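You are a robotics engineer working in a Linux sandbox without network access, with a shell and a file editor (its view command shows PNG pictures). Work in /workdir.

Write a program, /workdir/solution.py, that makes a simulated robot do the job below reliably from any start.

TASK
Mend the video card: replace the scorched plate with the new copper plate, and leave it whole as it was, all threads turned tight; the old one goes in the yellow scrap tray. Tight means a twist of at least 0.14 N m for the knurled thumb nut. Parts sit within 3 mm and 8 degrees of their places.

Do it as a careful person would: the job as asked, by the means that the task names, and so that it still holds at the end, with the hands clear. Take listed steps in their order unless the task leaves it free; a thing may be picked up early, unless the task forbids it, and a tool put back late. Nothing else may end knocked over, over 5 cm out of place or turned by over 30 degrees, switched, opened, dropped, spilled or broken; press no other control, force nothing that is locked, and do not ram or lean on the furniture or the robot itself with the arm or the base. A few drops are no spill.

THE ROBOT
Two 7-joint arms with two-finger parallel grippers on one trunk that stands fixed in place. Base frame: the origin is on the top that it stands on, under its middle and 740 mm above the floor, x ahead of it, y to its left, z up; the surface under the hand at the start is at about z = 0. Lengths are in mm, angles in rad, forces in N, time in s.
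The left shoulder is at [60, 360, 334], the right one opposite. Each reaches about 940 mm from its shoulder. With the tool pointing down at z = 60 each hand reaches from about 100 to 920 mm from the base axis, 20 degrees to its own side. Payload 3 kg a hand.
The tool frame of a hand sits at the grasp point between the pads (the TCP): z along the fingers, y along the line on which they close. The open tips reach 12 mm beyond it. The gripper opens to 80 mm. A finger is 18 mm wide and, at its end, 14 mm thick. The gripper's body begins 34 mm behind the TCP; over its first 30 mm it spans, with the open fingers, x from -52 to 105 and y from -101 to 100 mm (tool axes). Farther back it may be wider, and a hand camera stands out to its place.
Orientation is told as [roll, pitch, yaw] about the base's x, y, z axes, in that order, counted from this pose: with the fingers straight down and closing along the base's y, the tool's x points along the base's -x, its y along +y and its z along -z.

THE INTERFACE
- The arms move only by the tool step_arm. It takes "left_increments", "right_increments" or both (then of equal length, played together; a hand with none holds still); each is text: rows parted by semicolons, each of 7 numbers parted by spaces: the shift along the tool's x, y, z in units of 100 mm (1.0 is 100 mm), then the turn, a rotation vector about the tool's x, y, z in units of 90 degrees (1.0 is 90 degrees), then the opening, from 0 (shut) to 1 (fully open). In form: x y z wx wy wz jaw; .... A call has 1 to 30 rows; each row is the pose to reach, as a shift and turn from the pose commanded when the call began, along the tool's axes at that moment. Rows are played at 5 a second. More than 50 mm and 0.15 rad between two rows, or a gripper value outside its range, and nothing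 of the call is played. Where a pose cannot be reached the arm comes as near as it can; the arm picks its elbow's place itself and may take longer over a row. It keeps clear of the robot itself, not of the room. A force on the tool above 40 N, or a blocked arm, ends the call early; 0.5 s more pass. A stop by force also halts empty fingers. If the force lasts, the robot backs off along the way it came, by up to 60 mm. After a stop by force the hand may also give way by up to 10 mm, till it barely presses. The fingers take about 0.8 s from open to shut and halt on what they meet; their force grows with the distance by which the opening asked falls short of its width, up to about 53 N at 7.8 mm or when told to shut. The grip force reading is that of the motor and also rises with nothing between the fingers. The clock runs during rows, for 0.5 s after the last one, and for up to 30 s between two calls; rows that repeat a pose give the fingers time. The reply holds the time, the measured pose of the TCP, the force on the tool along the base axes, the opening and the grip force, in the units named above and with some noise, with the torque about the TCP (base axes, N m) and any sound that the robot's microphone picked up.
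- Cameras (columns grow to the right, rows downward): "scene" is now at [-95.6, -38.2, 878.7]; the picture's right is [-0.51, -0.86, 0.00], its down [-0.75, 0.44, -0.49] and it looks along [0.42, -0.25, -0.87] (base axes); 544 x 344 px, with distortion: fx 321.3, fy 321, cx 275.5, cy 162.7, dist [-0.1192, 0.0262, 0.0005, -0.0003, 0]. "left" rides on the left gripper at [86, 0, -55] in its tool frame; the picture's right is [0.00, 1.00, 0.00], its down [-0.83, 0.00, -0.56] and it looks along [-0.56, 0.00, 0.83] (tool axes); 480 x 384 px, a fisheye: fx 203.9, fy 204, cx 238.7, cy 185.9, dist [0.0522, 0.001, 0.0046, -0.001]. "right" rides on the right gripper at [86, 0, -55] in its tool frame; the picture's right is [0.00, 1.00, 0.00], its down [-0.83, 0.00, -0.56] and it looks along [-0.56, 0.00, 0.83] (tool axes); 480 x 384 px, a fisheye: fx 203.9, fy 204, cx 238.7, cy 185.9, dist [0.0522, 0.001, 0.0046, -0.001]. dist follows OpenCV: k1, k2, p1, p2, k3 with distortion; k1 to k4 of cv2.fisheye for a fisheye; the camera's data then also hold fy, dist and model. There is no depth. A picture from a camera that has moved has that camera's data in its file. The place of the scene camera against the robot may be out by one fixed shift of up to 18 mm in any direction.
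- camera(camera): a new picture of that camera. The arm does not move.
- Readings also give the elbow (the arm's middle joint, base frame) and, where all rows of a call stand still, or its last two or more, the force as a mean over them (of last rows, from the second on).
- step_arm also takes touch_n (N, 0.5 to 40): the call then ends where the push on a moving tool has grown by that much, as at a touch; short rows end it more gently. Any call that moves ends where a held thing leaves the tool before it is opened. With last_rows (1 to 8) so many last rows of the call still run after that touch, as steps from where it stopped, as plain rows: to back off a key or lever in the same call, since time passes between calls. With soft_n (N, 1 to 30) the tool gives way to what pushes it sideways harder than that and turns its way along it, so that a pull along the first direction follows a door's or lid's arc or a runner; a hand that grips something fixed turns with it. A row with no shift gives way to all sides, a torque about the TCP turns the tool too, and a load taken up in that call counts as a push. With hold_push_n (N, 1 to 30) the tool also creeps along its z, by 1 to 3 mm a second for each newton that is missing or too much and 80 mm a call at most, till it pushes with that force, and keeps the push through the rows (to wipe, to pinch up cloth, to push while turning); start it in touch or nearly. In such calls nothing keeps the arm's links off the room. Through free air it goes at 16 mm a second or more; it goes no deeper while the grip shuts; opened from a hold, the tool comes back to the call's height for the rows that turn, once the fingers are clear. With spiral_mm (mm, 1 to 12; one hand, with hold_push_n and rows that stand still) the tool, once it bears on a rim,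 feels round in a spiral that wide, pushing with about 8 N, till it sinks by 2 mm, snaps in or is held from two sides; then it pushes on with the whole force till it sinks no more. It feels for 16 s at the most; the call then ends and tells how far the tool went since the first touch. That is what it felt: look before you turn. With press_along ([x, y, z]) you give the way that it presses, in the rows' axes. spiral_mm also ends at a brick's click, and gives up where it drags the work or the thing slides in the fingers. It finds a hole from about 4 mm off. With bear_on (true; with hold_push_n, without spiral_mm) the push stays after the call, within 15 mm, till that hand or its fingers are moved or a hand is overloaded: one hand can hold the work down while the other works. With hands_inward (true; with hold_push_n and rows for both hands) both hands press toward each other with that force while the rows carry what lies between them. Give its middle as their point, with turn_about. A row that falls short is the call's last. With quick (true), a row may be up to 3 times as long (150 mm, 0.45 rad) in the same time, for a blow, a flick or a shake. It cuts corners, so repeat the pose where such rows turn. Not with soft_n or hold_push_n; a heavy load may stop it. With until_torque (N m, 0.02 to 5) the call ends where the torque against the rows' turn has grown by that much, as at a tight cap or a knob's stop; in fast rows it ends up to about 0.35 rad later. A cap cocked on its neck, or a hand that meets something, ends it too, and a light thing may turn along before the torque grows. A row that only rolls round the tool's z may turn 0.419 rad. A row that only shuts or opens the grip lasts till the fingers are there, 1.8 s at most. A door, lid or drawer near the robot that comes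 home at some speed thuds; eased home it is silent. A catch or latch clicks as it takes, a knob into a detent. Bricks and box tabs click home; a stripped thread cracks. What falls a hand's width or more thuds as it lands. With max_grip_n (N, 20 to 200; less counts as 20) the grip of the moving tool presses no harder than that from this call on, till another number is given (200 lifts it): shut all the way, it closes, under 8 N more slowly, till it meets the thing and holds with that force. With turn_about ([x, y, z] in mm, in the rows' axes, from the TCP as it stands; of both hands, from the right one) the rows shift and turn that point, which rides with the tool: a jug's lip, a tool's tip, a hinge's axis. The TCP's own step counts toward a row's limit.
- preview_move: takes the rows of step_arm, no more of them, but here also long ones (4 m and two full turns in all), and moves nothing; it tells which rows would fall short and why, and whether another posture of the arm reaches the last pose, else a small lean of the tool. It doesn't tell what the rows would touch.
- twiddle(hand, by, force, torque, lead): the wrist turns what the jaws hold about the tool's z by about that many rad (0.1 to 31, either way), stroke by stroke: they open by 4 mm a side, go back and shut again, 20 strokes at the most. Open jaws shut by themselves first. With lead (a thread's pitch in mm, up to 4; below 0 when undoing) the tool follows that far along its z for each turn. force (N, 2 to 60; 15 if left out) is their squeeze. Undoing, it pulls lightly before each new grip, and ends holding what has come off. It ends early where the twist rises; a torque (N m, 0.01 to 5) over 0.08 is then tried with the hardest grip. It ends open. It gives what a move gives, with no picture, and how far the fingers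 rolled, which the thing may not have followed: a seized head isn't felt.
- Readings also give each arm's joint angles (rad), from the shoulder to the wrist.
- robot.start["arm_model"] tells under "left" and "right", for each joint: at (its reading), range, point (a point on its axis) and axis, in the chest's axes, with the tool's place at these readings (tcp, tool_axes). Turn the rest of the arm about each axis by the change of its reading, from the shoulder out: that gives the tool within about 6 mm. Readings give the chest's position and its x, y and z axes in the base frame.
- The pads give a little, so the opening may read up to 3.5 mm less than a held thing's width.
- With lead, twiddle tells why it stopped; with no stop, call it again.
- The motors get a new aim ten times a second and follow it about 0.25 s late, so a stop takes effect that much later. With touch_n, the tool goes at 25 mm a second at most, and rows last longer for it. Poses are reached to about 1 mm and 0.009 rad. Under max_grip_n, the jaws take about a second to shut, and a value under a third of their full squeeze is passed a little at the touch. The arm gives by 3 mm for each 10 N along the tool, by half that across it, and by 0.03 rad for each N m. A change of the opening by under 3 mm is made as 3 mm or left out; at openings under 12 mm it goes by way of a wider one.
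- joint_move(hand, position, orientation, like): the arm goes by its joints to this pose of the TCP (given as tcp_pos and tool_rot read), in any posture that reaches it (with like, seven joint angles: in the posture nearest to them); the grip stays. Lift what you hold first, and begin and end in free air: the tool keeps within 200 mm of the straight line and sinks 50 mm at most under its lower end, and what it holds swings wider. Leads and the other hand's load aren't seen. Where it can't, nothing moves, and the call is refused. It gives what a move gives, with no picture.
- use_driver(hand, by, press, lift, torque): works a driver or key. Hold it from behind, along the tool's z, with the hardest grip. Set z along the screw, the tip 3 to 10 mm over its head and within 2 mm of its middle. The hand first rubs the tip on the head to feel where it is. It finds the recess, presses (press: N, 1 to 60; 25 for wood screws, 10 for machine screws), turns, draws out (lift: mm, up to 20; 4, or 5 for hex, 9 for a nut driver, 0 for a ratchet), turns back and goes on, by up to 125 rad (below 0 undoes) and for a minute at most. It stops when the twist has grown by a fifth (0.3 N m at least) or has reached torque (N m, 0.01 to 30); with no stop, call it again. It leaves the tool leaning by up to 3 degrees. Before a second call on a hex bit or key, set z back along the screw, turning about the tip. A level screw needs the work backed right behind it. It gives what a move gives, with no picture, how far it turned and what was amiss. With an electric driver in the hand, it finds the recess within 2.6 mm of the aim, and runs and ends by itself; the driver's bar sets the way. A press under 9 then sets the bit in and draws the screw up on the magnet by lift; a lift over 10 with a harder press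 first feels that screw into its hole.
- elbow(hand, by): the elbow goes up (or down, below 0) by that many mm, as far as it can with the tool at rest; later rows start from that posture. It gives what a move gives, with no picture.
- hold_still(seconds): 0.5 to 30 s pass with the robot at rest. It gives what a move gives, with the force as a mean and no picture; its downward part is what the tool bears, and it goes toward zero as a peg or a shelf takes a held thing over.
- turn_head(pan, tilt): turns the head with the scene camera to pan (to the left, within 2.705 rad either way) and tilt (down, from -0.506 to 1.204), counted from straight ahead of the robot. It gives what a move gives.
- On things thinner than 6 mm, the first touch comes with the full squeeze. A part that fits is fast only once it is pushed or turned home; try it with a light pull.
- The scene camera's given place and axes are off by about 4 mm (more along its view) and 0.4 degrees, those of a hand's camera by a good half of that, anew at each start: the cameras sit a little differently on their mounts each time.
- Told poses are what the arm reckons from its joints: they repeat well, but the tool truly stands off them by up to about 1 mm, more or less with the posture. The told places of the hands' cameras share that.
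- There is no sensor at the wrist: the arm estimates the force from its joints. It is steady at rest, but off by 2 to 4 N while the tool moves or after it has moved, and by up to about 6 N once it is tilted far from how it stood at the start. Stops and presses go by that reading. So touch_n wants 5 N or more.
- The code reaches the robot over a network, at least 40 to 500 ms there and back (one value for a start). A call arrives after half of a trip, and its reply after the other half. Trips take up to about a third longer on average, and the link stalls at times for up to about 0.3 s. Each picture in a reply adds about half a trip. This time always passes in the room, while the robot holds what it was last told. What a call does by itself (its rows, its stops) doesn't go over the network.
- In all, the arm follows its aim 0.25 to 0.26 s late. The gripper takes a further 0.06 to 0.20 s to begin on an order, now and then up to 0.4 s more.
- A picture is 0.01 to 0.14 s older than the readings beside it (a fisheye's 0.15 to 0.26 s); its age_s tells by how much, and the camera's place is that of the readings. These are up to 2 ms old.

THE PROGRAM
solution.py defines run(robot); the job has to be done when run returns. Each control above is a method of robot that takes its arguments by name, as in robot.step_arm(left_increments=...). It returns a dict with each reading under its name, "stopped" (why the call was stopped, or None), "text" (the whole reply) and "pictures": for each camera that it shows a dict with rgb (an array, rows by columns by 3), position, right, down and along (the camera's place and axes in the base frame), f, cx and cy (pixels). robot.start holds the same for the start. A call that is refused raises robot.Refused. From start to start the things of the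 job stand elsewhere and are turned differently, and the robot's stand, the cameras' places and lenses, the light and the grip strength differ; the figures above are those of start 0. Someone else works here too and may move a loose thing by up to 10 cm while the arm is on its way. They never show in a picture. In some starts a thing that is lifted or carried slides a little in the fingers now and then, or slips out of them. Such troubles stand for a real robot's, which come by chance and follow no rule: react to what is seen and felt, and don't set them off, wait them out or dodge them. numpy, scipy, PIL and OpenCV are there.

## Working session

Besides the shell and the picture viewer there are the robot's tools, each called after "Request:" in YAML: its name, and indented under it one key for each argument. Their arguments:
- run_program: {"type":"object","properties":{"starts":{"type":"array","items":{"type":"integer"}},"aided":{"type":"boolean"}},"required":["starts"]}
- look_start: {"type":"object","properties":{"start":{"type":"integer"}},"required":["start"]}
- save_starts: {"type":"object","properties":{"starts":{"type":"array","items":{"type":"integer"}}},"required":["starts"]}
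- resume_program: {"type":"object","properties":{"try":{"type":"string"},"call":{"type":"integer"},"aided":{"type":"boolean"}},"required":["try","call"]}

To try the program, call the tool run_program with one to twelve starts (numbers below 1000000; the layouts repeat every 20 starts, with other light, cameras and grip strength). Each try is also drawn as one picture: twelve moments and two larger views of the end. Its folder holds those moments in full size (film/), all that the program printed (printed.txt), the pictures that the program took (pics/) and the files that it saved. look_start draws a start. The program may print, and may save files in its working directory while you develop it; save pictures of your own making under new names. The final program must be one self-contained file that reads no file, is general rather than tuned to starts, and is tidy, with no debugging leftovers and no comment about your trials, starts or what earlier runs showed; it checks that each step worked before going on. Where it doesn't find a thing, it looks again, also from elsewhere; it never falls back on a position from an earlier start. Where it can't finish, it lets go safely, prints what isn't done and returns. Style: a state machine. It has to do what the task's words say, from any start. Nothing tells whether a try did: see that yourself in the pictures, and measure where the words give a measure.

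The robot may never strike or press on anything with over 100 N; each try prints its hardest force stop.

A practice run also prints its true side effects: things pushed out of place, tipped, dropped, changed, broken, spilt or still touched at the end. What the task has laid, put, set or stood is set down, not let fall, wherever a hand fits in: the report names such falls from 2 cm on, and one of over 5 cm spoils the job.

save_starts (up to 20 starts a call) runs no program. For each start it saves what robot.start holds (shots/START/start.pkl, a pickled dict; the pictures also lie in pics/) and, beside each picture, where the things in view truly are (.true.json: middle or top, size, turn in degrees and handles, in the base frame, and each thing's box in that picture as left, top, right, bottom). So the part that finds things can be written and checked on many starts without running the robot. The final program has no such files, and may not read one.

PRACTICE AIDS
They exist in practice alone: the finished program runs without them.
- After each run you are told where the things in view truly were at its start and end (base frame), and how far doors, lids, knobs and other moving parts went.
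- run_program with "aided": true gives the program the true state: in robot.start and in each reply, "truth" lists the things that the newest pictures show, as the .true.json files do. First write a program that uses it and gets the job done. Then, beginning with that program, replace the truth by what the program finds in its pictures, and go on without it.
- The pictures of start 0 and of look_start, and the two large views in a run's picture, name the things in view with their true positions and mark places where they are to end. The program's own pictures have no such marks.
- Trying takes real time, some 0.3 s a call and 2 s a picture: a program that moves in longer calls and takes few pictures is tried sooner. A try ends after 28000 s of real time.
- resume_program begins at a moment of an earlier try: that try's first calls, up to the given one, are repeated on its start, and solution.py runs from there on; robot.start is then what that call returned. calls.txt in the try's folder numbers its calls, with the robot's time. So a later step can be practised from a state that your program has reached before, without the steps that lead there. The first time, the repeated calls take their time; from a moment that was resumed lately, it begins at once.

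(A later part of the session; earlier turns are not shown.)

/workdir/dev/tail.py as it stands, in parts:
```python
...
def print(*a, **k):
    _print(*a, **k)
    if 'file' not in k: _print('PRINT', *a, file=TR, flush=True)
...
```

Request:
run_program:
  starts: [240,241,242,243,244,245,246,247,248,249,250,251]

```text
start 240: the program ran to its end; ended at 1277 s after 552 calls; force stops 0; side effects: none; picture: runs/054_start240/film.png
truly, at the start (base frame, mm): copper plate middle [193.0, -496.0, 16.0], turned -67.0 degrees; wide heat sink middle [245.0, -280.0, 30.0], turned -90.0 degrees; card fan middle [245.0, -247.0, 42.0], turned -90.0 degrees; card fan middle [245.0, -313.0, 42.0], turned -90.0 degrees; fan shroud middle [245.0, -280.0, 37.0], turned -90.0 degrees; knurled thumb nut middle [245.0, -194.0, 64.0], turned -90.0 degrees; knurled thumb nut middle [245.0, -366.0, 64.0], turned -90.0 degrees; yellow scrap tray top [366.0, -568.0, 4.0], turned 90.0 degrees; yellow scrap tray middle [366.0, -568.0, 12.0], turned -90.0 degrees; video card leaflet middle [575.0, -270.0, 133.0], turned -100.0 degrees; plate holder middle [209.0, -532.0, 7.0], turned -67.0 degrees
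truly, at the end (base frame, mm): wide heat sink middle [245.0, -280.0, 30.0], turned -90.0 degrees; card fan middle [245.0, -247.0, 42.0], turned -90.0 degrees; card fan middle [245.0, -313.0, 42.0], turned -90.0 degrees; fan shroud middle [244.0, -280.0, 37.0], turned -90.0 degrees; knurled thumb nut middle [245.0, -194.0, 64.0], turned 179.0 degrees; knurled thumb nut middle [245.0, -366.0, 64.0], turned 104.0 degrees; scorched plate middle [366.0, -567.0, 7.0], turned -90.0 degrees; yellow scrap tray top [366.0, -568.0, 4.0], turned 90.0 degrees
Trouble at "put the thumb nuts back": the hand did not get to its place.
The second nut is tight with 0.34 N m.
The first nut is tight with 0.38 N m.
The card is mended.

start 241: the program ran to its end; ended at 1232 s after 495 calls; force stops 0; side effects: none; picture: runs/054_start241/film.png
truly, at the start (base frame, mm): copper plate middle [211.0, -490.0, 16.0], turned -105.0 degrees; wide heat sink middle [245.0, -280.0, 30.0], turned -90.0 degrees; card fan middle [245.0, -247.0, 42.0], turned -90.0 degrees; card fan middle [245.0, -313.0, 42.0], turned -90.0 degrees; fan shroud middle [245.0, -280.0, 37.0], turned -90.0 degrees; knurled thumb nut middle [245.0, -194.0, 64.0], turned -90.0 degrees; knurled thumb nut middle [245.0, -366.0, 64.0], turned -90.0 degrees; yellow scrap tray top [366.0, -568.0, 4.0], turned 90.0 degrees; video card leaflet middle [540.0, -227.0, 133.0], turned -98.0 degrees; yellow scrap tray middle [366.0, -568.0, 12.0], turned -90.0 degrees; white keycap middle [339.0, 192.0, 6.0], turned -83.0 degrees; yellow keycap middle [341.0, 241.0, 6.0], turned -84.0 degrees; red keycap middle [285.0, 189.0, 6.0], turned -94.0 degrees; plate holder middle [201.0, -527.0, 7.0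], turned -105.0 degrees
truly, at the end (base frame, mm): wide heat sink middle [244.0, -280.0, 30.0], turned -90.0 degrees; card fan middle [244.0, -247.0, 42.0], turned -90.0 degrees; card fan middle [244.0, -313.0, 42.0], turned -90.0 degrees; fan shroud middle [244.0, -280.0, 37.0], turned -90.0 degrees; knurled thumb nut middle [245.0, -194.0, 64.0], turned 168.0 degrees; knurled thumb nut middle [245.0, -366.0, 64.0], turned 94.0 degrees; scorched plate middle [364.0, -567.0, 7.0], turned -90.0 degrees; yellow scrap tray top [366.0, -568.0, 4.0], turned 90.0 degrees
The second nut is tight with 0.21 N m.
The first nut is tight with 0.40 N m.
The card is mended.

start 242: the program ran to its end; ended at 1286 s after 514 calls; force stops 0; side effects: none; picture: runs/054_start242/film.png
truly, at the start (base frame, mm): copper plate middle [218.0, -487.0, 16.0], turned -87.0 degrees; wide heat sink middle [245.0, -280.0, 30.0], turned -90.0 degrees; card fan middle [245.0, -247.0, 42.0], turned -90.0 degrees; card fan middle [245.0, -313.0, 42.0], turned -90.0 degrees; fan shroud middle [245.0, -280.0, 37.0], turned -90.0 degrees; knurled thumb nut middle [245.0, -194.0, 64.0], turned -90.0 degrees; knurled thumb nut middle [245.0, -366.0, 64.0], turned -90.0 degrees; yellow scrap tray top [366.0, -568.0, 4.0], turned 90.0 degrees; video card leaflet middle [576.0, -216.0, 133.0], turned -107.0 degrees; yellow scrap tray middle [366.0, -568.0, 12.0], turned -90.0 degrees; plate holder middle [219.0, -526.0, 7.0], turned -87.0 degrees
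truly, at the end (base frame, mm): wide heat sink middle [245.0, -280.0, 30.0], turned -90.0 degrees; card fan middle [245.0, -247.0, 42.0], turned -90.0 degrees; card fan middle [245.0, -313.0, 42.0], turned -90.0 degrees; fan shroud middle [245.0, -281.0, 37.0], turned -90.0 degrees; knurled thumb nut middle [245.0, -194.0, 64.0], turned -26.0 degrees; knurled thumb nut middle [245.0, -366.0, 64.0], turned 96.0 degrees; scorched plate middle [364.0, -567.0, 7.0], turned -90.0 degrees; yellow scrap tray top [366.0, -568.0, 4.0], turned 90.0 degrees
The second nut is tight with 0.36 N m.
The first nut is tight with 0.24 N m.
The card is mended.

start 243: the program ran to its end; ended at 1130 s after 498 calls; force stops 0; side effects: none; picture: runs/054_start243/film.png
truly, at the start (base frame, mm): copper plate middle [219.0, -485.0, 16.0], turned -101.0 degrees; wide heat sink middle [245.0, -280.0, 30.0], turned -90.0 degrees; card fan middle [245.0, -247.0, 42.0], turned -90.0 degrees; card fan middle [245.0, -313.0, 42.0], turned -90.0 degrees; fan shroud middle [245.0, -280.0, 37.0], turned -90.0 degrees; knurled thumb nut middle [245.0, -194.0, 64.0], turned -90.0 degrees; knurled thumb nut middle [245.0, -366.0, 64.0], turned -90.0 degrees; yellow scrap tray top [366.0, -568.0, 4.0], turned 90.0 degrees; video card leaflet middle [553.0, -391.0, 133.0], turned -95.0 degrees; yellow scrap tray middle [366.0, -568.0, 12.0], turned -90.0 degrees; plate holder middle [211.0, -523.0, 7.0], turned -101.0 degrees
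truly, at the end (base frame, mm): wide heat sink middle [245.0, -280.0, 30.0], turned -90.0 degrees; card fan middle [245.0, -247.0, 42.0], turned -90.0 degrees; card fan middle [245.0, -313.0, 42.0], turned -90.0 degrees; fan shroud middle [245.0, -280.0, 37.0], turned -90.0 degrees; knurled thumb nut middle [245.0, -194.0, 64.0], turned -20.0 degrees; knurled thumb nut middle [245.0, -366.0, 64.0], turned 109.0 degrees; scorched plate middle [363.0, -567.0, 7.0], turned -45.0 degrees; yellow scrap tray top [366.0, -568.0, 4.0], turned 90.0 degrees
The second nut is tight with 0.23 N m.
The first nut is tight with 0.27 N m.
The card is mended.

start 244: the program ran to its end; ended at 1039 s after 493 calls; force stops 0; side effects: none; picture: runs/054_start244/film.png
truly, at the start (base frame, mm): copper plate middle [104.0, 174.0, 16.0], turned -163.0 degrees; wide heat sink middle [258.0, 194.0, 30.0], turned -135.0 degrees; card fan middle [281.0, 218.0, 42.0], turned -135.0 degrees; card fan middle [235.0, 171.0, 42.0], turned -135.0 degrees; fan shroud middle [258.0, 194.0, 37.0], turned -135.0 degrees; knurled thumb nut middle [319.0, 255.0, 64.0], turned -135.0 degrees; knurled thumb nut middle [197.0, 134.0, 64.0], turned -135.0 degrees; yellow scrap tray top [140.0, -95.0, 4.0], turned 45.0 degrees; video card leaflet middle [454.0, 43.0, 133.0], turned -154.0 degrees; green keycap middle [584.0, 533.0, 6.0], turned -49.0 degrees; red keycap middle [618.0, 498.0, 6.0], turned -139.0 degrees; purple keycap middle [621.0, 574.0, 6.0], turned -135.0 degrees; orange keycap middle [657.0, 534.0, 6.0], turned -49.0 degrees; white keycap middle [659.0, 462.0, 6.0], turned -128.0 degrees; black keycap middle [659.0, 606.0, 6.0], turned -140.0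 degrees; yellow keycap middle [694.0, 494.0, 6.0], turned -129.0 degrees
truly, at the end (base frame, mm): wide heat sink middle [258.0, 195.0, 30.0], turned -135.0 degrees; card fan middle [281.0, 218.0, 42.0], turned -135.0 degrees; card fan middle [235.0, 172.0, 42.0], turned -135.0 degrees; fan shroud middle [257.0, 196.0, 37.0], turned -135.0 degrees; knurled thumb nut middle [319.0, 255.0, 64.0], turned 166.0 degrees; knurled thumb nut middle [197.0, 134.0, 64.0], turned 150.0 degrees; scorched plate middle [141.0, -96.0, 7.0], turned -45.0 degrees; yellow scrap tray top [140.0, -95.0, 4.0], turned 45.0 degrees
Trouble at "put the scorched plate in the tray": the scorched plate slipped out of the fingers.
The second nut is tight with 0.55 N m.
The first nut is tight with 0.47 N m.
The card is mended.

start 245: the program ran to its end; ended at 855 s after 426 calls; force stops 1, the hardest at 49 N; side effects: none; picture: runs/054_start245/film.png
truly, at the start (base frame, mm): copper plate middle [92.0, -108.0, 16.0], turned -87.0 degrees; wide heat sink middle [195.0, 70.0, 30.0], turned -90.0 degrees; card fan middle [195.0, 103.0, 42.0], turned -90.0 degrees; card fan middle [195.0, 37.0, 42.0], turned -90.0 degrees; fan shroud middle [195.0, 70.0, 37.0], turned -90.0 degrees; knurled thumb nut middle [195.0, 156.0, 64.0], turned -90.0 degrees; knurled thumb nut middle [195.0, -16.0, 64.0], turned -90.0 degrees; yellow scrap tray top [316.0, -218.0, 4.0], turned 90.0 degrees; video card leaflet middle [548.0, 99.0, 133.0], turned -81.0 degrees; screen care kit leaflet middle [901.0, 60.0, 133.0], turned 90.0 degrees; yellow scrap tray middle [316.0, -218.0, 12.0], turned -90.0 degrees
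truly, at the end (base frame, mm): wide heat sink middle [194.0, 70.0, 30.0], turned -90.0 degrees; card fan middle [195.0, 103.0, 42.0], turned -90.0 degrees; card fan middle [194.0, 37.0, 42.0], turned -90.0 degrees; fan shroud middle [195.0, 69.0, 37.0], turned -90.0 degrees; knurled thumb nut middle [195.0, 156.0, 64.0], turned 59.0 degrees; knurled thumb nut middle [195.0, -16.0, 64.0], turned -174.0 degrees; scorched plate middle [313.0, -219.0, 7.0], turned -90.0 degrees; yellow scrap tray top [316.0, -218.0, 4.0], turned 90.0 degrees; shortcut keypad middle [195.0, 770.0, 15.0], turned -90.0 degrees
The second nut is tight with 0.26 N m.
The first nut is tight with 0.35 N m.
The card is mended.

start 246: the program ran to its end; ended at 975 s after 446 calls; force stops 0; side effects: none; picture: runs/054_start246/film.png
truly, at the start (base frame, mm): copper plate middle [77.0, 213.0, 16.0], turned -127.0 degrees; wide heat sink middle [258.0, 194.0, 30.0], turned -135.0 degrees; card fan middle [281.0, 218.0, 42.0], turned -135.0 degrees; card fan middle [235.0, 171.0, 42.0], turned -135.0 degrees; fan shroud middle [258.0, 194.0, 37.0], turned -135.0 degrees; knurled thumb nut middle [319.0, 255.0, 64.0], turned -135.0 degrees; knurled thumb nut middle [197.0, 134.0, 64.0], turned -135.0 degrees; yellow scrap tray top [140.0, -95.0, 4.0], turned 45.0 degrees; video card leaflet middle [465.0, 48.0, 133.0], turned -136.0 degrees; green keycap middle [583.0, 533.0, 6.0], turned -49.0 degrees; red keycap middle [618.0, 498.0, 6.0], turned -139.0 degrees; purple keycap middle [620.0, 574.0, 6.0], turned -135.0 degrees; orange keycap middle [657.0, 534.0, 6.0], turned -49.0 degrees; black keycap middle [659.0, 606.0, 6.0], turned -140.0 degrees
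truly, at the end (base frame, mm): wide heat sink middle [257.0, 195.0, 30.0], turned -135.0 degrees; card fan middle [281.0, 218.0, 42.0], turned -135.0 degrees; card fan middle [234.0, 172.0, 42.0], turned -135.0 degrees; fan shroud middle [257.0, 195.0, 37.0], turned -135.0 degrees; knurled thumb nut middle [319.0, 255.0, 64.0], turned -148.0 degrees; knurled thumb nut middle [197.0, 134.0, 64.0], turned 90.0 degrees; scorched plate middle [140.0, -95.0, 7.0], turned 135.0 degrees; yellow scrap tray top [140.0, -95.0, 4.0], turned 45.0 degrees
The second nut is tight with 0.21 N m.
The first nut is tight with 0.34 N m.
The card is mended.

start 247: the program ran to its end; ended at 869 s after 427 calls; force stops 0; side effects: none; picture: runs/054_start247/film.png
truly, at the start (base frame, mm): copper plate middle [172.0, -136.0, 16.0], turned -95.0 degrees; wide heat sink middle [195.0, 70.0, 30.0], turned -90.0 degrees; card fan middle [195.0, 103.0, 42.0], turned -90.0 degrees; card fan middle [195.0, 37.0, 42.0], turned -90.0 degrees; fan shroud middle [195.0, 70.0, 37.0], turned -90.0 degrees; knurled thumb nut middle [195.0, 156.0, 64.0], turned -90.0 degrees; knurled thumb nut middle [195.0, -16.0, 64.0], turned -90.0 degrees; yellow scrap tray top [316.0, -218.0, 4.0], turned 90.0 degrees; video card leaflet middle [541.0, 123.0, 133.0], turned -77.0 degrees; yellow scrap tray middle [316.0, -218.0, 12.0], turned -90.0 degrees; screen care kit leaflet middle [901.0, 60.0, 133.0], turned 90.0 degrees; plate holder middle [169.0, -175.0, 7.0], turned -95.0 degrees
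truly, at the end (base frame, mm): wide heat sink middle [195.0, 70.0, 30.0], turned -90.0 degrees; card fan middle [195.0, 103.0, 42.0], turned -90.0 degrees; card fan middle [194.0, 37.0, 42.0], turned -90.0 degrees; fan shroud middle [194.0, 70.0, 37.0], turned -90.0 degrees; knurled thumb nut middle [195.0, 156.0, 64.0], turned 57.0 degrees; knurled thumb nut middle [195.0, -16.0, 64.0], turned 159.0 degrees; scorched plate middle [315.0, -217.0, 7.0], turned -90.0 degrees; yellow scrap tray top [316.0, -218.0, 4.0], turned 90.0 degrees; shortcut keypad middle [195.0, 770.0, 15.0], turned -90.0 degrees
The second nut is tight with 0.37 N m.
The first nut is tight with 0.38 N m.
The card is mended.

start 248: the program ran to its end; ended at 840 s after 436 calls; force stops 0; side effects: none; picture: runs/054_start248/film.png
truly, at the start (base frame, mm): copper plate middle [191.0, -140.0, 16.0], turned -86.0 degrees; wide heat sink middle [195.0, 70.0, 30.0], turned -90.0 degrees; card fan middle [195.0, 103.0, 42.0], turned -90.0 degrees; card fan middle [195.0, 37.0, 42.0], turned -90.0 degrees; fan shroud middle [195.0, 70.0, 37.0], turned -90.0 degrees; knurled thumb nut middle [195.0, 156.0, 64.0], turned -90.0 degrees; knurled thumb nut middle [195.0, -16.0, 64.0], turned -90.0 degrees; yellow scrap tray top [316.0, -218.0, 4.0], turned 90.0 degrees; video card leaflet middle [538.0, 162.0, 133.0], turned -86.0 degrees; yellow scrap tray middle [316.0, -218.0, 12.0], turned -90.0 degrees
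truly, at the end (base frame, mm): wide heat sink middle [194.0, 70.0, 30.0], turned -90.0 degrees; card fan middle [194.0, 102.0, 42.0], turned -90.0 degrees; card fan middle [194.0, 37.0, 42.0], turned -90.0 degrees; fan shroud middle [194.0, 71.0, 37.0], turned -90.0 degrees; knurled thumb nut middle [195.0, 156.0, 64.0], turned -146.0 degrees; knurled thumb nut middle [195.0, -16.0, 64.0], turned -158.0 degrees; scorched plate middle [314.0, -218.0, 7.0], turned -90.0 degrees; yellow scrap tray top [316.0, -218.0, 4.0], turned 90.0 degrees; shortcut keypad middle [195.0, 770.0, 15.0], turned -90.0 degrees
The second nut is tight with 0.37 N m.
The first nut is tight with 0.26 N m.
The card is mended.

start 249: the program ran to its end; ended at 1117 s after 504 calls; force stops 0; side effects: none; picture: runs/054_start249/film.png
truly, at the start (base frame, mm): copper plate middle [96.0, 203.0, 16.0], turned -118.0 degrees; wide heat sink middle [258.0, 194.0, 30.0], turned -135.0 degrees; card fan middle [281.0, 218.0, 42.0], turned -135.0 degrees; card fan middle [235.0, 171.0, 42.0], turned -135.0 degrees; fan shroud middle [258.0, 194.0, 37.0], turned -135.0 degrees; knurled thumb nut middle [319.0, 255.0, 64.0], turned -135.0 degrees; knurled thumb nut middle [197.0, 134.0, 64.0], turned -135.0 degrees; yellow scrap tray top [140.0, -95.0, 4.0], turned 45.0 degrees; video card leaflet middle [493.0, 64.0, 133.0], turned -127.0 degrees; green keycap middle [584.0, 533.0, 6.0], turned -49.0 degrees; purple keycap middle [621.0, 574.0, 6.0], turned -135.0 degrees; red keycap middle [618.0, 498.0, 6.0], turned -139.0 degrees; orange keycap middle [657.0, 534.0, 6.0], turned -49.0 degrees; black keycap middle [659.0, 606.0, 6.0], turned -140.0 degrees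; white keycap middle [659.0, 462.0, 6.0], turned -128.0 degrees; blue keycap middle [694.0, 571.0, 6.0], turned -137.0 degrees
truly, at the end (base frame, mm): wide heat sink middle [258.0, 195.0, 30.0], turned -136.0 degrees; card fan middle [281.0, 218.0, 42.0], turned -136.0 degrees; card fan middle [235.0, 172.0, 42.0], turned -136.0 degrees; fan shroud middle [258.0, 195.0, 37.0], turned -136.0 degrees; knurled thumb nut middle [319.0, 255.0, 64.0], turned -129.0 degrees; knurled thumb nut middle [197.0, 134.0, 64.0], turned 84.0 degrees; scorched plate middle [138.0, -94.0, 7.0], turned 180.0 degrees; yellow scrap tray top [140.0, -95.0, 4.0], turned 45.0 degrees
Trouble at "put the scorched plate in the tray": the scorched plate slipped out of the fingers.
The second nut is tight with 0.30 N m.
The first nut is tight with 0.40 N m.
The card is mended.

start 250: the program ran to its end; ended at 1214 s after 513 calls; force stops 0; side effects: none; picture: runs/054_start250/film.png
truly, at the start (base frame, mm): copper plate middle [218.0, -531.0, 16.0], turned -88.0 degrees; wide heat sink middle [245.0, -280.0, 30.0], turned -90.0 degrees; card fan middle [245.0, -247.0, 42.0], turned -90.0 degrees; card fan middle [245.0, -313.0, 42.0], turned -90.0 degrees; fan shroud middle [245.0, -280.0, 37.0], turned -90.0 degrees; knurled thumb nut middle [245.0, -194.0, 64.0], turned -90.0 degrees; knurled thumb nut middle [245.0, -366.0, 64.0], turned -90.0 degrees; yellow scrap tray top [366.0, -568.0, 4.0], turned 90.0 degrees; video card leaflet middle [564.0, -231.0, 133.0], turned -87.0 degrees; yellow scrap tray middle [366.0, -568.0, 12.0], turned -90.0 degrees
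truly, at the end (base frame, mm): wide heat sink middle [244.0, -280.0, 30.0], turned -90.0 degrees; card fan middle [245.0, -248.0, 42.0], turned -90.0 degrees; card fan middle [245.0, -314.0, 42.0], turned -90.0 degrees; fan shroud middle [244.0, -281.0, 37.0], turned -90.0 degrees; knurled thumb nut middle [245.0, -194.0, 64.0], turned -112.0 degrees; knurled thumb nut middle [245.0, -366.0, 64.0], turned 172.0 degrees; scorched plate middle [369.0, -568.0, 7.0], turned -90.0 degrees; yellow scrap tray top [366.0, -568.0, 4.0], turned 90.0 degrees
The second nut is tight with 0.46 N m.
The first nut is tight with 0.29 N m.
The card is mended.

start 251: the program ran to its end; ended at 1347 s after 545 calls; force stops 0; side effects: none; picture: runs/054_start251/film.png
truly, at the start (base frame, mm): copper plate middle [142.0, -541.0, 16.0], turned -72.0 degrees; wide heat sink middle [245.0, -380.0, 30.0], turned -90.0 degrees; card fan middle [245.0, -347.0, 42.0], turned -90.0 degrees; card fan middle [245.0, -413.0, 42.0], turned -90.0 degrees; fan shroud middle [245.0, -380.0, 37.0], turned -90.0 degrees; knurled thumb nut middle [245.0, -294.0, 64.0], turned -90.0 degrees; knurled thumb nut middle [245.0, -466.0, 64.0], turned -90.0 degrees; yellow scrap tray top [366.0, -668.0, 4.0], turned 90.0 degrees; video card leaflet middle [530.0, -334.0, 133.0], turned -79.0 degrees; plate holder middle [154.0, -578.0, 7.0], turned -72.0 degrees; yellow scrap tray middle [366.0, -668.0, 12.0], turned -90.0 degrees; white keycap middle [339.0, 92.0, 6.0], turned -83.0 degrees
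truly, at the end (base frame, mm): wide heat sink middle [244.0, -380.0, 30.0], turned -90.0 degrees; card fan middle [244.0, -347.0, 42.0], turned -90.0 degrees; card fan middle [244.0, -413.0, 42.0], turned -90.0 degrees; fan shroud middle [244.0, -380.0, 37.0], turned -90.0 degrees; knurled thumb nut middle [245.0, -294.0, 64.0], turned -173.0 degrees; knurled thumb nut middle [245.0, -466.0, 64.0], turned 180.0 degrees; scorched plate middle [363.0, -667.0, 7.0], turned -45.0 degrees; yellow scrap tray top [366.0, -668.0, 4.0], turned 90.0 degrees
The second nut is tight with 0.35 N m.
The first nut is tight with 0.32 N m.
The card is mended.
```

View /workdir/runs/054_start251/film.png

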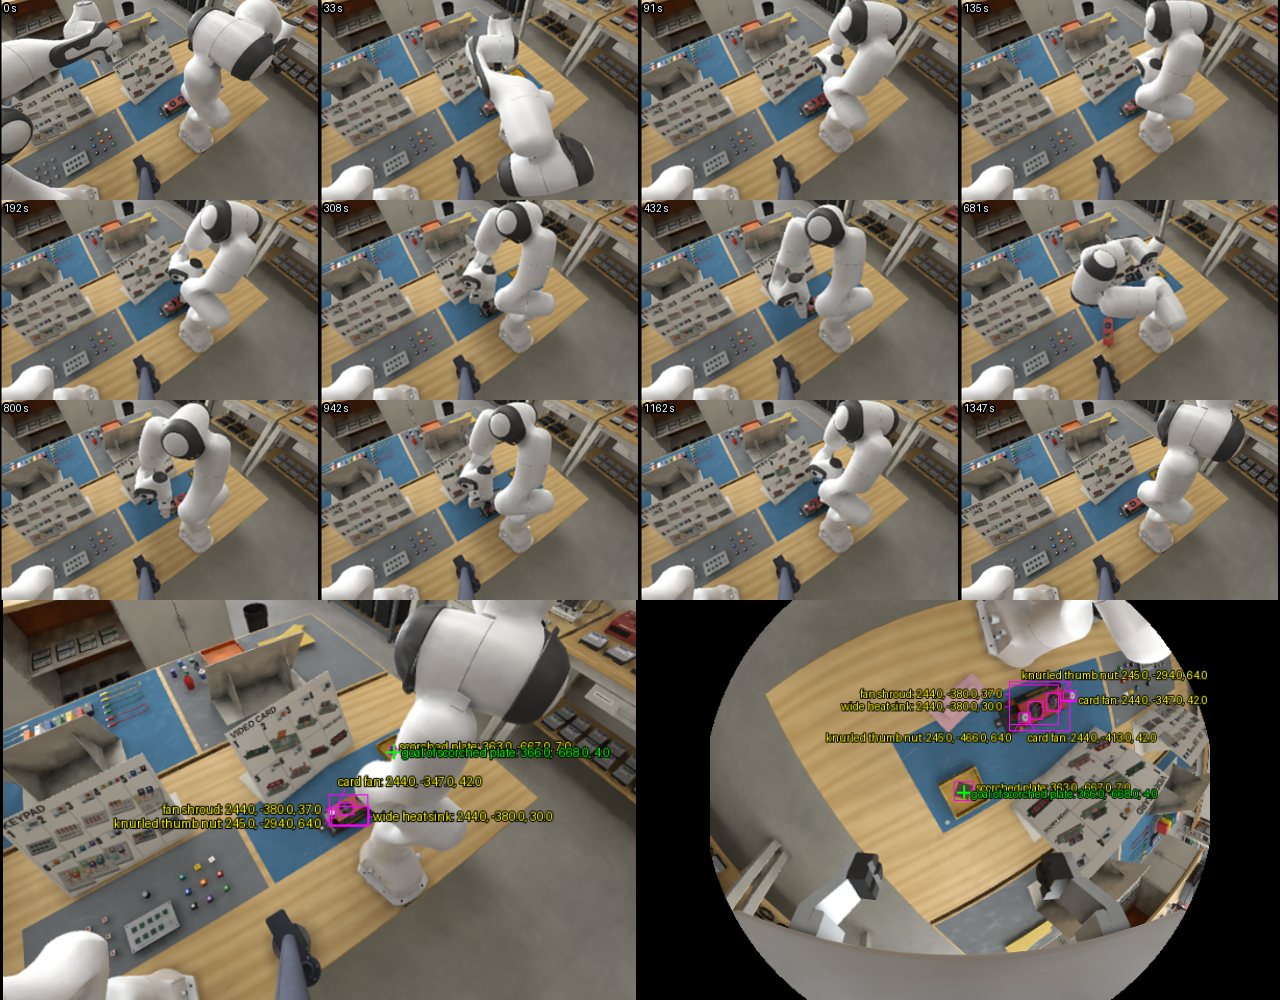

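Request:
run_program:
  starts: [252,253,254,255,256,257,258,259,271,273,275,276]

```text
start 252: the program ran to its end; ended at 791 s after 416 calls; force stops 0; side effects: none; picture: runs/055_start252/film.png
truly, at the start (base frame, mm): copper plate middle [171.0, -115.0, 16.0], turned -104.0 degrees; wide heat sink middle [195.0, 70.0, 30.0], turned -90.0 degrees; card fan middle [195.0, 103.0, 42.0], turned -90.0 degrees; card fan middle [195.0, 37.0, 42.0], turned -90.0 degrees; fan shroud middle [195.0, 70.0, 37.0], turned -90.0 degrees; knurled thumb nut middle [195.0, 156.0, 64.0], turned -90.0 degrees; knurled thumb nut middle [195.0, -16.0, 64.0], turned -90.0 degrees; yellow scrap tray top [316.0, -218.0, 4.0], turned 90.0 degrees; video card leaflet middle [544.0, 78.0, 133.0], turned -81.0 degrees; yellow scrap tray middle [316.0, -218.0, 12.0], turned -90.0 degrees
truly, at the end (base frame, mm): wide heat sink middle [194.0, 70.0, 30.0], turned -90.0 degrees; card fan middle [194.0, 103.0, 42.0], turned -90.0 degrees; card fan middle [194.0, 37.0, 42.0], turned -90.0 degrees; fan shroud middle [194.0, 69.0, 37.0], turned -90.0 degrees; knurled thumb nut middle [195.0, 156.0, 64.0], turned -118.0 degrees; knurled thumb nut middle [195.0, -16.0, 64.0], turned -150.0 degrees; scorched plate middle [315.0, -220.0, 7.0], turned -90.0 degrees; yellow scrap tray top [316.0, -218.0, 4.0], turned 90.0 degrees; shortcut keypad middle [195.0, 770.0, 15.0], turned -90.0 degrees
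The second nut is tight with 0.25 N m.
The first nut is tight with 0.47 N m.
The card is mended.

start 253: the program ran to its end; ended at 1438 s after 641 calls; force stops 1, the hardest at 40 N; side effects: none; picture: runs/055_start253/film.png
truly, at the start (base frame, mm): copper plate middle [145.0, -585.0, 16.0], turned -118.0 degrees; wide heat sink middle [245.0, -380.0, 30.0], turned -90.0 degrees; card fan middle [245.0, -347.0, 42.0], turned -90.0 degrees; card fan middle [245.0, -413.0, 42.0], turned -90.0 degrees; fan shroud middle [245.0, -380.0, 37.0], turned -90.0 degrees; knurled thumb nut middle [245.0, -294.0, 64.0], turned -90.0 degrees; knurled thumb nut middle [245.0, -466.0, 64.0], turned -90.0 degrees; yellow scrap tray top [366.0, -668.0, 4.0], turned 90.0 degrees; plate holder middle [127.0, -620.0, 7.0], turned -118.0 degrees; white keycap middle [339.0, 92.0, 6.0], turned -83.0 degrees; video card leaflet middle [442.0, -350.0, 133.0], turned -76.0 degrees; yellow keycap middle [341.0, 141.0, 6.0], turned -84.0 degrees; red keycap middle [285.0, 89.0, 6.0], turned -94.0 degrees; yellow scrap tray middle [366.0, -668.0, 12.0], turned -90.0 degrees; keypad leaflet middle [559.0, 320.0, 133.0], turned -90.0 degrees; teal keycap middle [339.0, 194.0, 6.0], turned -77.0 degrees
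truly, at the end (base frame, mm): wide heat sink middle [245.0, -381.0, 30.0], turned -90.0 degrees; card fan middle [245.0, -348.0, 42.0], turned -90.0 degrees; card fan middle [245.0, -413.0, 42.0], turned -90.0 degrees; fan shroud middle [244.0, -380.0, 37.0], turned -90.0 degrees; knurled thumb nut middle [245.0, -294.0, 64.0], turned -163.0 degrees; knurled thumb nut middle [245.0, -466.0, 64.0], turned 120.0 degrees; scorched plate middle [362.0, -671.0, 7.0], turned -180.0 degrees; yellow scrap tray top [366.0, -668.0, 4.0], turned 90.0 degrees
The second nut is tight with 0.29 N m.
The first nut is tight with 0.52 N m.
The card is mended.

start 254: the program ran to its end; ended at 1362 s after 597 calls; force stops 1, the hardest at 40 N; side effects: none; picture: runs/055_start254/film.png
truly, at the start (base frame, mm): copper plate middle [145.0, -593.0, 16.0], turned -66.0 degrees; wide heat sink middle [245.0, -380.0, 30.0], turned -90.0 degrees; card fan middle [245.0, -347.0, 42.0], turned -90.0 degrees; card fan middle [245.0, -413.0, 42.0], turned -90.0 degrees; fan shroud middle [245.0, -380.0, 37.0], turned -90.0 degrees; knurled thumb nut middle [245.0, -294.0, 64.0], turned -90.0 degrees; knurled thumb nut middle [245.0, -466.0, 64.0], turned -90.0 degrees; yellow scrap tray top [366.0, -668.0, 4.0], turned 90.0 degrees; plate holder middle [161.0, -629.0, 7.0], turned -66.0 degrees; white keycap middle [339.0, 92.0, 6.0], turned -83.0 degrees; video card leaflet middle [528.0, -292.0, 133.0], turned -73.0 degrees; yellow keycap middle [341.0, 141.0, 6.0], turned -84.0 degrees; yellow scrap tray middle [366.0, -668.0, 12.0], turned -90.0 degrees; red keycap middle [285.0, 89.0, 6.0], turned -94.0 degrees; teal keycap middle [339.0,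 194.0, 6.0], turned -77.0 degrees; orange keycap middle [287.0, 142.0, 6.0], turned -4.0 degrees
truly, at the end (base frame, mm): wide heat sink middle [245.0, -380.0, 30.0], turned -90.0 degrees; card fan middle [245.0, -347.0, 42.0], turned -90.0 degrees; card fan middle [244.0, -412.0, 42.0], turned -90.0 degrees; fan shroud middle [245.0, -380.0, 37.0], turned -90.0 degrees; knurled thumb nut middle [245.0, -294.0, 64.0], turned -83.0 degrees; knurled thumb nut middle [245.0, -466.0, 64.0], turned 177.0 degrees; scorched plate middle [366.0, -666.0, 7.0], turned -89.0 degrees; yellow scrap tray top [366.0, -668.0, 4.0], turned 90.0 degrees
The second nut is tight with 0.35 N m.
The first nut is tight with 0.31 N m.
The card is mended.

start 255: the program ran to its end; ended at 2529 s after 1122 calls; force stops 0; side effects: none; picture: runs/055_start255/film.png
truly, at the start (base frame, mm): copper plate middle [219.0, -79.0, 16.0], turned 60.0 degrees; wide heat sink middle [25.0, -124.0, 30.0], turned 45.0 degrees; card fan middle [1.0, -147.0, 42.0], turned 45.0 degrees; card fan middle [48.0, -100.0, 42.0], turned 45.0 degrees; fan shroud middle [25.0, -124.0, 37.0], turned 45.0 degrees; knurled thumb nut middle [-36.0, -185.0, 64.0], turned 45.0 degrees; knurled thumb nut middle [86.0, -63.0, 64.0], turned 45.0 degrees; yellow scrap tray top [143.0, 165.0, 4.0], turned -135.0 degrees; plate holder middle [239.0, -45.0, 7.0], turned 60.0 degrees
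truly, at the end (base frame, mm): copper plate middle [25.0, -124.0, 17.0], turned 45.0 degrees; wide heat sink middle [25.0, -124.0, 30.0], turned 44.0 degrees; card fan middle [1.0, -147.0, 42.0], turned 44.0 degrees; card fan middle [48.0, -101.0, 42.0], turned 44.0 degrees; fan shroud middle [25.0, -124.0, 37.0], turned 44.0 degrees; knurled thumb nut middle [-36.0, -185.0, 64.0], turned 88.0 degrees; knurled thumb nut middle [86.0, -63.0, 64.0], turned -110.0 degrees; scorched plate middle [143.0, 166.0, 7.0], turned 45.0 degrees; yellow scrap tray top [143.0, 166.0, 4.0], turned -135.0 degrees
Trouble at "undo the thumb nuts": the arm found no way.
Trouble at "take the shroud and the heat sink off": the arm found no way.
Trouble at "put the thumb nuts back": the second nut is not where it was.
The second nut is tight with 0.28 N m.
The first nut is tight with 0.41 N m.
The card is mended.

start 256: the program ran to its end; ended at 1581 s after 729 calls; force stops 0; side effects: none; picture: runs/055_start256/film.png
truly, at the start (base frame, mm): copper plate middle [278.0, 55.0, 16.0], turned 20.0 degrees; wide heat sink middle [95.0, -124.0, 30.0], turned 45.0 degrees; card fan middle [72.0, -147.0, 42.0], turned 45.0 degrees; card fan middle [119.0, -100.0, 42.0], turned 45.0 degrees; fan shroud middle [95.0, -124.0, 37.0], turned 45.0 degrees; knurled thumb nut middle [35.0, -185.0, 64.0], turned 45.0 degrees; knurled thumb nut middle [156.0, -63.0, 64.0], turned 45.0 degrees; yellow scrap tray top [214.0, 166.0, 4.0], turned -135.0 degrees; plate holder middle [314.0, 68.0, 7.0], turned 20.0 degrees
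truly, at the end (base frame, mm): wide heat sink middle [96.0, -124.0, 30.0], turned 45.0 degrees; card fan middle [73.0, -147.0, 42.0], turned 45.0 degrees; card fan middle [120.0, -101.0, 42.0], turned 45.0 degrees; fan shroud middle [97.0, -124.0, 37.0], turned 45.0 degrees; knurled thumb nut middle [35.0, -185.0, 64.0], turned -107.0 degrees; knurled thumb nut middle [156.0, -63.0, 64.0], turned -119.0 degrees; scorched plate middle [214.0, 164.0, 7.0], turned 46.0 degrees; yellow scrap tray top [214.0, 165.0, 4.0], turned -135.0 degrees
Trouble at "undo the thumb nuts": the arm found no way.
The second nut is tight with 0.42 N m.
The first nut is tight with 0.21 N m.
The card is mended.

start 257: the program ran to its end; ended at 1616 s after 702 calls; force stops 0; side effects: none; picture: runs/055_start257/film.png
truly, at the start (base frame, mm): copper plate middle [117.0, -570.0, 16.0], turned -70.0 degrees; wide heat sink middle [245.0, -380.0, 30.0], turned -90.0 degrees; card fan middle [245.0, -347.0, 42.0], turned -90.0 degrees; card fan middle [245.0, -413.0, 42.0], turned -90.0 degrees; fan shroud middle [245.0, -380.0, 37.0], turned -90.0 degrees; knurled thumb nut middle [245.0, -294.0, 64.0], turned -90.0 degrees; knurled thumb nut middle [245.0, -466.0, 64.0], turned -90.0 degrees; yellow scrap tray top [366.0, -668.0, 4.0], turned 90.0 degrees; video card leaflet middle [476.0, -349.0, 133.0], turned -101.0 degrees; white keycap middle [339.0, 92.0, 6.0], turned -83.0 degrees; plate holder middle [130.0, -607.0, 7.0], turned -70.0 degrees; yellow keycap middle [341.0, 141.0, 6.0], turned -84.0 degrees; red keycap middle [285.0, 89.0, 6.0], turned -94.0 degrees; orange keycap middle [287.0, 142.0, 6.0], turned -4.0 degrees; teal keycap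 middle [339.0, 194.0, 6.0], turned -77.0 degrees; keypad leaflet middle [559.0, 320.0, 133.0], turned -90.0 degrees
truly, at the end (base frame, mm): wide heat sink middle [244.0, -380.0, 30.0], turned -90.0 degrees; card fan middle [245.0, -347.0, 42.0], turned -90.0 degrees; card fan middle [245.0, -413.0, 42.0], turned -90.0 degrees; fan shroud middle [245.0, -379.0, 37.0], turned -90.0 degrees; knurled thumb nut middle [245.0, -294.0, 64.0], turned 50.0 degrees; knurled thumb nut middle [245.0, -466.0, 64.0], turned -110.0 degrees; scorched plate middle [367.0, -665.0, 7.0], turned 91.0 degrees; yellow scrap tray top [366.0, -668.0, 4.0], turned 90.0 degrees
Trouble at "take the thumb nuts off": the first nut slipped out of the fingers.
The second nut is tight with 0.25 N m.
The first nut is tight with 0.22 N m.
The card is mended.

start 258: the program ran to its end; ended at 1518 s after 629 calls; force stops 0; side effects: none; picture: runs/055_start258/film.png
truly, at the start (base frame, mm): copper plate middle [179.0, -531.0, 16.0], turned -99.0 degrees; wide heat sink middle [245.0, -330.0, 30.0], turned -90.0 degrees; card fan middle [245.0, -297.0, 42.0], turned -90.0 degrees; card fan middle [245.0, -363.0, 42.0], turned -90.0 degrees; fan shroud middle [245.0, -330.0, 37.0], turned -90.0 degrees; knurled thumb nut middle [245.0, -244.0, 64.0], turned -90.0 degrees; knurled thumb nut middle [245.0, -416.0, 64.0], turned -90.0 degrees; yellow scrap tray top [366.0, -618.0, 4.0], turned 90.0 degrees; video card leaflet middle [457.0, -316.0, 133.0], turned -77.0 degrees; yellow scrap tray middle [366.0, -618.0, 12.0], turned -90.0 degrees; white keycap middle [339.0, 142.0, 6.0], turned -83.0 degrees; yellow keycap middle [341.0, 191.0, 6.0],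 turned -84.0 degrees
truly, at the end (base frame, mm): wide heat sink middle [245.0, -330.0, 30.0], turned -90.0 degrees; card fan middle [245.0, -297.0, 42.0], turned -90.0 degrees; card fan middle [245.0, -363.0, 42.0], turned -90.0 degrees; fan shroud middle [244.0, -330.0, 37.0], turned -90.0 degrees; knurled thumb nut middle [245.0, -244.0, 64.0], turned -139.0 degrees; knurled thumb nut middle [245.0, -416.0, 64.0], turned -179.0 degrees; scorched plate middle [366.0, -618.0, 7.0], turned 90.0 degrees; yellow scrap tray top [366.0, -618.0, 4.0], turned 90.0 degrees
Trouble at "put the heat sink and the shroud back": the shroud is not where it was.
The second nut is tight with 0.27 N m.
The first nut is tight with 0.27 N m.
The card is mended.

start 259: the program ran to its end; ended at 965 s after 491 calls; force stops 0; side effects: none; picture: runs/055_start259/film.png
truly, at the start (base frame, mm): copper plate middle [113.0, -136.0, 16.0], turned -91.0 degrees; wide heat sink middle [195.0, -30.0, 30.0], turned -90.0 degrees; card fan middle [195.0, 3.0, 42.0], turned -90.0 degrees; card fan middle [195.0, -63.0, 42.0], turned -90.0 degrees; fan shroud middle [195.0, -30.0, 37.0], turned -90.0 degrees; knurled thumb nut middle [195.0, 56.0, 64.0], turned -90.0 degrees; knurled thumb nut middle [195.0, -116.0, 64.0], turned -90.0 degrees; yellow scrap tray top [316.0, -318.0, 4.0], turned 90.0 degrees; video card leaflet middle [551.0, -3.0, 133.0], turned -96.0 degrees; yellow scrap tray middle [316.0, -318.0, 12.0], turned -90.0 degrees; screen care kit leaflet middle [901.0, -40.0, 133.0], turned 90.0 degrees
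truly, at the end (base frame, mm): wide heat sink middle [195.0, -30.0, 30.0], turned -90.0 degrees; card fan middle [195.0, 3.0, 42.0], turned -90.0 degrees; card fan middle [195.0, -63.0, 42.0], turned -90.0 degrees; fan shroud middle [194.0, -29.0, 37.0], turned -90.0 degrees; knurled thumb nut middle [195.0, 56.0, 64.0], turned -135.0 degrees; knurled thumb nut middle [195.0, -116.0, 64.0], turned -63.0 degrees; scorched plate middle [318.0, -319.0, 7.0], turned -90.0 degrees; yellow scrap tray top [316.0, -318.0, 4.0], turned 90.0 degrees; shortcut keypad middle [195.0, 670.0, 15.0], turned -90.0 degrees
The second nut is tight with 0.32 N m.
Trouble at "put the thumb nuts back": the first nut is not where it was.
The first nut is tight with 0.32 N m.
The card is mended.

start 271: the program ran to its end; ended at 1452 s after 646 calls; force stops 0; side effects: none; picture: runs/055_start271/film.png
truly, at the start (base frame, mm): copper plate middle [142.0, -541.0, 16.0], turned -72.0 degrees; wide heat sink middle [245.0, -380.0, 30.0], turned -90.0 degrees; card fan middle [245.0, -347.0, 42.0], turned -90.0 degrees; card fan middle [245.0, -413.0, 42.0], turned -90.0 degrees; fan shroud middle [245.0, -380.0, 37.0], turned -90.0 degrees; knurled thumb nut middle [245.0, -294.0, 64.0], turned -90.0 degrees; knurled thumb nut middle [245.0, -466.0, 64.0], turned -90.0 degrees; yellow scrap tray top [366.0, -668.0, 4.0], turned 90.0 degrees; plate holder middle [154.0, -578.0, 7.0], turned -72.0 degrees; white keycap middle [339.0, 92.0, 6.0], turned -83.0 degrees; keypad leaflet middle [559.0, 320.0, 133.0], turned -90.0 degrees; video card leaflet middle [530.0, -334.0, 133.0], turned -79.0 degrees; yellow keycap middle [341.0, 141.0, 6.0], turned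 -84.0 degrees; red keycap middle [285.0, 89.0, 6.0], turned -94.0 degrees; teal keycap middle [339.0, 194.0, 6.0], turned -77.0 degrees; orange keycap middle [287.0, 142.0, 6.0], turned -4.0 degrees
truly, at the end (base frame, mm): wide heat sink middle [245.0, -380.0, 30.0], turned -91.0 degrees; card fan middle [245.0, -347.0, 42.0], turned -90.0 degrees; card fan middle [245.0, -413.0, 42.0], turned -91.0 degrees; fan shroud middle [244.0, -380.0, 37.0], turned -90.0 degrees; knurled thumb nut middle [245.0, -294.0, 64.0], turned 106.0 degrees; knurled thumb nut middle [245.0, -466.0, 64.0], turned -152.0 degrees; scorched plate middle [363.0, -666.0, 7.0], turned -46.0 degrees; yellow scrap tray top [366.0, -668.0, 4.0], turned 90.0 degrees
Trouble at "put the heat sink and the shroud back": the shroud is not where it was.
The second nut is tight with 0.29 N m.
The first nut is tight with 0.42 N m.
The card is mended.

start 273: the program ran to its end; ended at 1313 s after 648 calls; force stops 0; side effects: none; picture: runs/055_start273/film.png
truly, at the start (base frame, mm): copper plate middle [145.0, -585.0, 16.0], turned -118.0 degrees; wide heat sink middle [245.0, -380.0, 30.0], turned -90.0 degrees; card fan middle [245.0, -347.0, 42.0], turned -90.0 degrees; card fan middle [245.0, -413.0, 42.0], turned -90.0 degrees; fan shroud middle [245.0, -380.0, 37.0], turned -90.0 degrees; knurled thumb nut middle [245.0, -294.0, 64.0], turned -90.0 degrees; knurled thumb nut middle [245.0, -466.0, 64.0], turned -90.0 degrees; yellow scrap tray top [366.0, -668.0, 4.0], turned 90.0 degrees; plate holder middle [127.0, -620.0, 7.0], turned -118.0 degrees; keypad leaflet middle [559.0, 320.0, 133.0], turned -90.0 degrees; yellow scrap tray middle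 [366.0, -668.0, 12.0], turned -90.0 degrees; white keycap middle [339.0, 92.0, 6.0], turned -83.0 degrees
truly, at the end (base frame, mm): wide heat sink middle [245.0, -381.0, 30.0], turned -90.0 degrees; card fan middle [245.0, -348.0, 42.0], turned -90.0 degrees; card fan middle [244.0, -414.0, 42.0], turned -90.0 degrees; fan shroud middle [244.0, -380.0, 37.0], turned -90.0 degrees; knurled thumb nut middle [245.0, -294.0, 64.0], turned -177.0 degrees; knurled thumb nut middle [245.0, -466.0, 64.0], turned 128.0 degrees; scorched plate middle [363.0, -668.0, 7.0], turned -180.0 degrees; yellow scrap tray top [366.0, -668.0, 4.0], turned 90.0 degrees
The second nut is tight with 0.36 N m.
The first nut is tight with 0.31 N m.
The card is mended.

start 275: the program ran to its end; ended at 2614 s after 1150 calls; force stops 1, the hardest at 40 N; side effects: none; picture: runs/055_start275/film.png
truly, at the start (base frame, mm): copper plate middle [219.0, -79.0, 16.0], turned 60.0 degrees; wide heat sink middle [25.0, -124.0, 30.0], turned 45.0 degrees; card fan middle [1.0, -147.0, 42.0], turned 45.0 degrees; card fan middle [48.0, -100.0, 42.0], turned 45.0 degrees; fan shroud middle [25.0, -124.0, 37.0], turned 45.0 degrees; knurled thumb nut middle [-36.0, -185.0, 64.0], turned 45.0 degrees; knurled thumb nut middle [86.0, -63.0, 64.0], turned 45.0 degrees; yellow scrap tray top [143.0, 165.0, 4.0], turned -135.0 degrees; plate holder middle [239.0, -45.0, 7.0], turned 60.0 degrees
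truly, at the end (base frame, mm): copper plate middle [25.0, -124.0, 17.0], turned 45.0 degrees; wide heat sink middle [25.0, -124.0, 30.0], turned 45.0 degrees; card fan middle [2.0, -148.0, 42.0], turned 45.0 degrees; card fan middle [48.0, -101.0, 42.0], turned 45.0 degrees; fan shroud middle [25.0, -124.0, 37.0], turned 44.0 degrees; knurled thumb nut middle [-36.0, -185.0, 64.0], turned -166.0 degrees; knurled thumb nut middle [86.0, -63.0, 64.0], turned -83.0 degrees; scorched plate middle [144.0, 163.0, 7.0], turned 45.0 degrees; yellow scrap tray top [143.0, 166.0, 4.0], turned -135.0 degrees
Trouble at "undo the thumb nuts": the arm found no way.
Trouble at "take the shroud and the heat sink off": the arm found no way.
Trouble at "put the heat sink and the shroud back": the arm found no way.
The second nut is tight with 0.55 N m.
The first nut is tight with 0.33 N m.
The card is mended.

start 276: the program ran to its end; ended at 1370 s after 723 calls; force stops 0; side effects: none; picture: runs/055_start276/film.png
truly, at the start (base frame, mm): copper plate middle [278.0, 55.0, 16.0], turned 20.0 degrees; wide heat sink middle [95.0, -124.0, 30.0], turned 45.0 degrees; card fan middle [72.0, -147.0, 42.0], turned 45.0 degrees; card fan middle [119.0, -100.0, 42.0], turned 45.0 degrees; fan shroud middle [95.0, -124.0, 37.0], turned 45.0 degrees; knurled thumb nut middle [35.0, -185.0, 64.0], turned 45.0 degrees; knurled thumb nut middle [156.0, -63.0, 64.0], turned 45.0 degrees; yellow scrap tray top [214.0, 166.0, 4.0], turned -135.0 degrees; plate holder middle [314.0, 68.0, 7.0], turned 20.0 degrees
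truly, at the end (base frame, mm): wide heat sink middle [96.0, -124.0, 30.0], turned 45.0 degrees; card fan middle [73.0, -147.0, 42.0], turned 45.0 degrees; card fan middle [119.0, -101.0, 42.0], turned 45.0 degrees; fan shroud middle [96.0, -124.0, 37.0], turned 45.0 degrees; knurled thumb nut middle [35.0, -185.0, 64.0], turned -27.0 degrees; knurled thumb nut middle [156.0, -63.0, 64.0], turned -152.0 degrees; scorched plate middle [213.0, 163.0, 7.0], turned 45.0 degrees; yellow scrap tray top [214.0, 166.0, 4.0], turned -135.0 degrees
Trouble at "undo the thumb nuts": the arm found no way.
The second nut is tight with 0.45 N m.
The first nut is tight with 0.58 N m.
The card is mended.
```

```bash
cd /workdir && md5sum solution.py && wc -l solution.py && python3 -c "import ast;ast.parse(open('solution.py').read());print('parses')" && grep -nE "open\(|pickle|truth|imwrite|np\.load|np\.save" solution.py | head; ls -d */ | head -20; ls tries 2>/dev/null | tail -30
```

```text
c1b26af6e83401d786ef82ef0c1befbf  solution.py
2399 solution.py
parses
__pycache__/
dev/
pics/
runs/
shots/
src/
src_stack_backup/
start0/
tmp/
```

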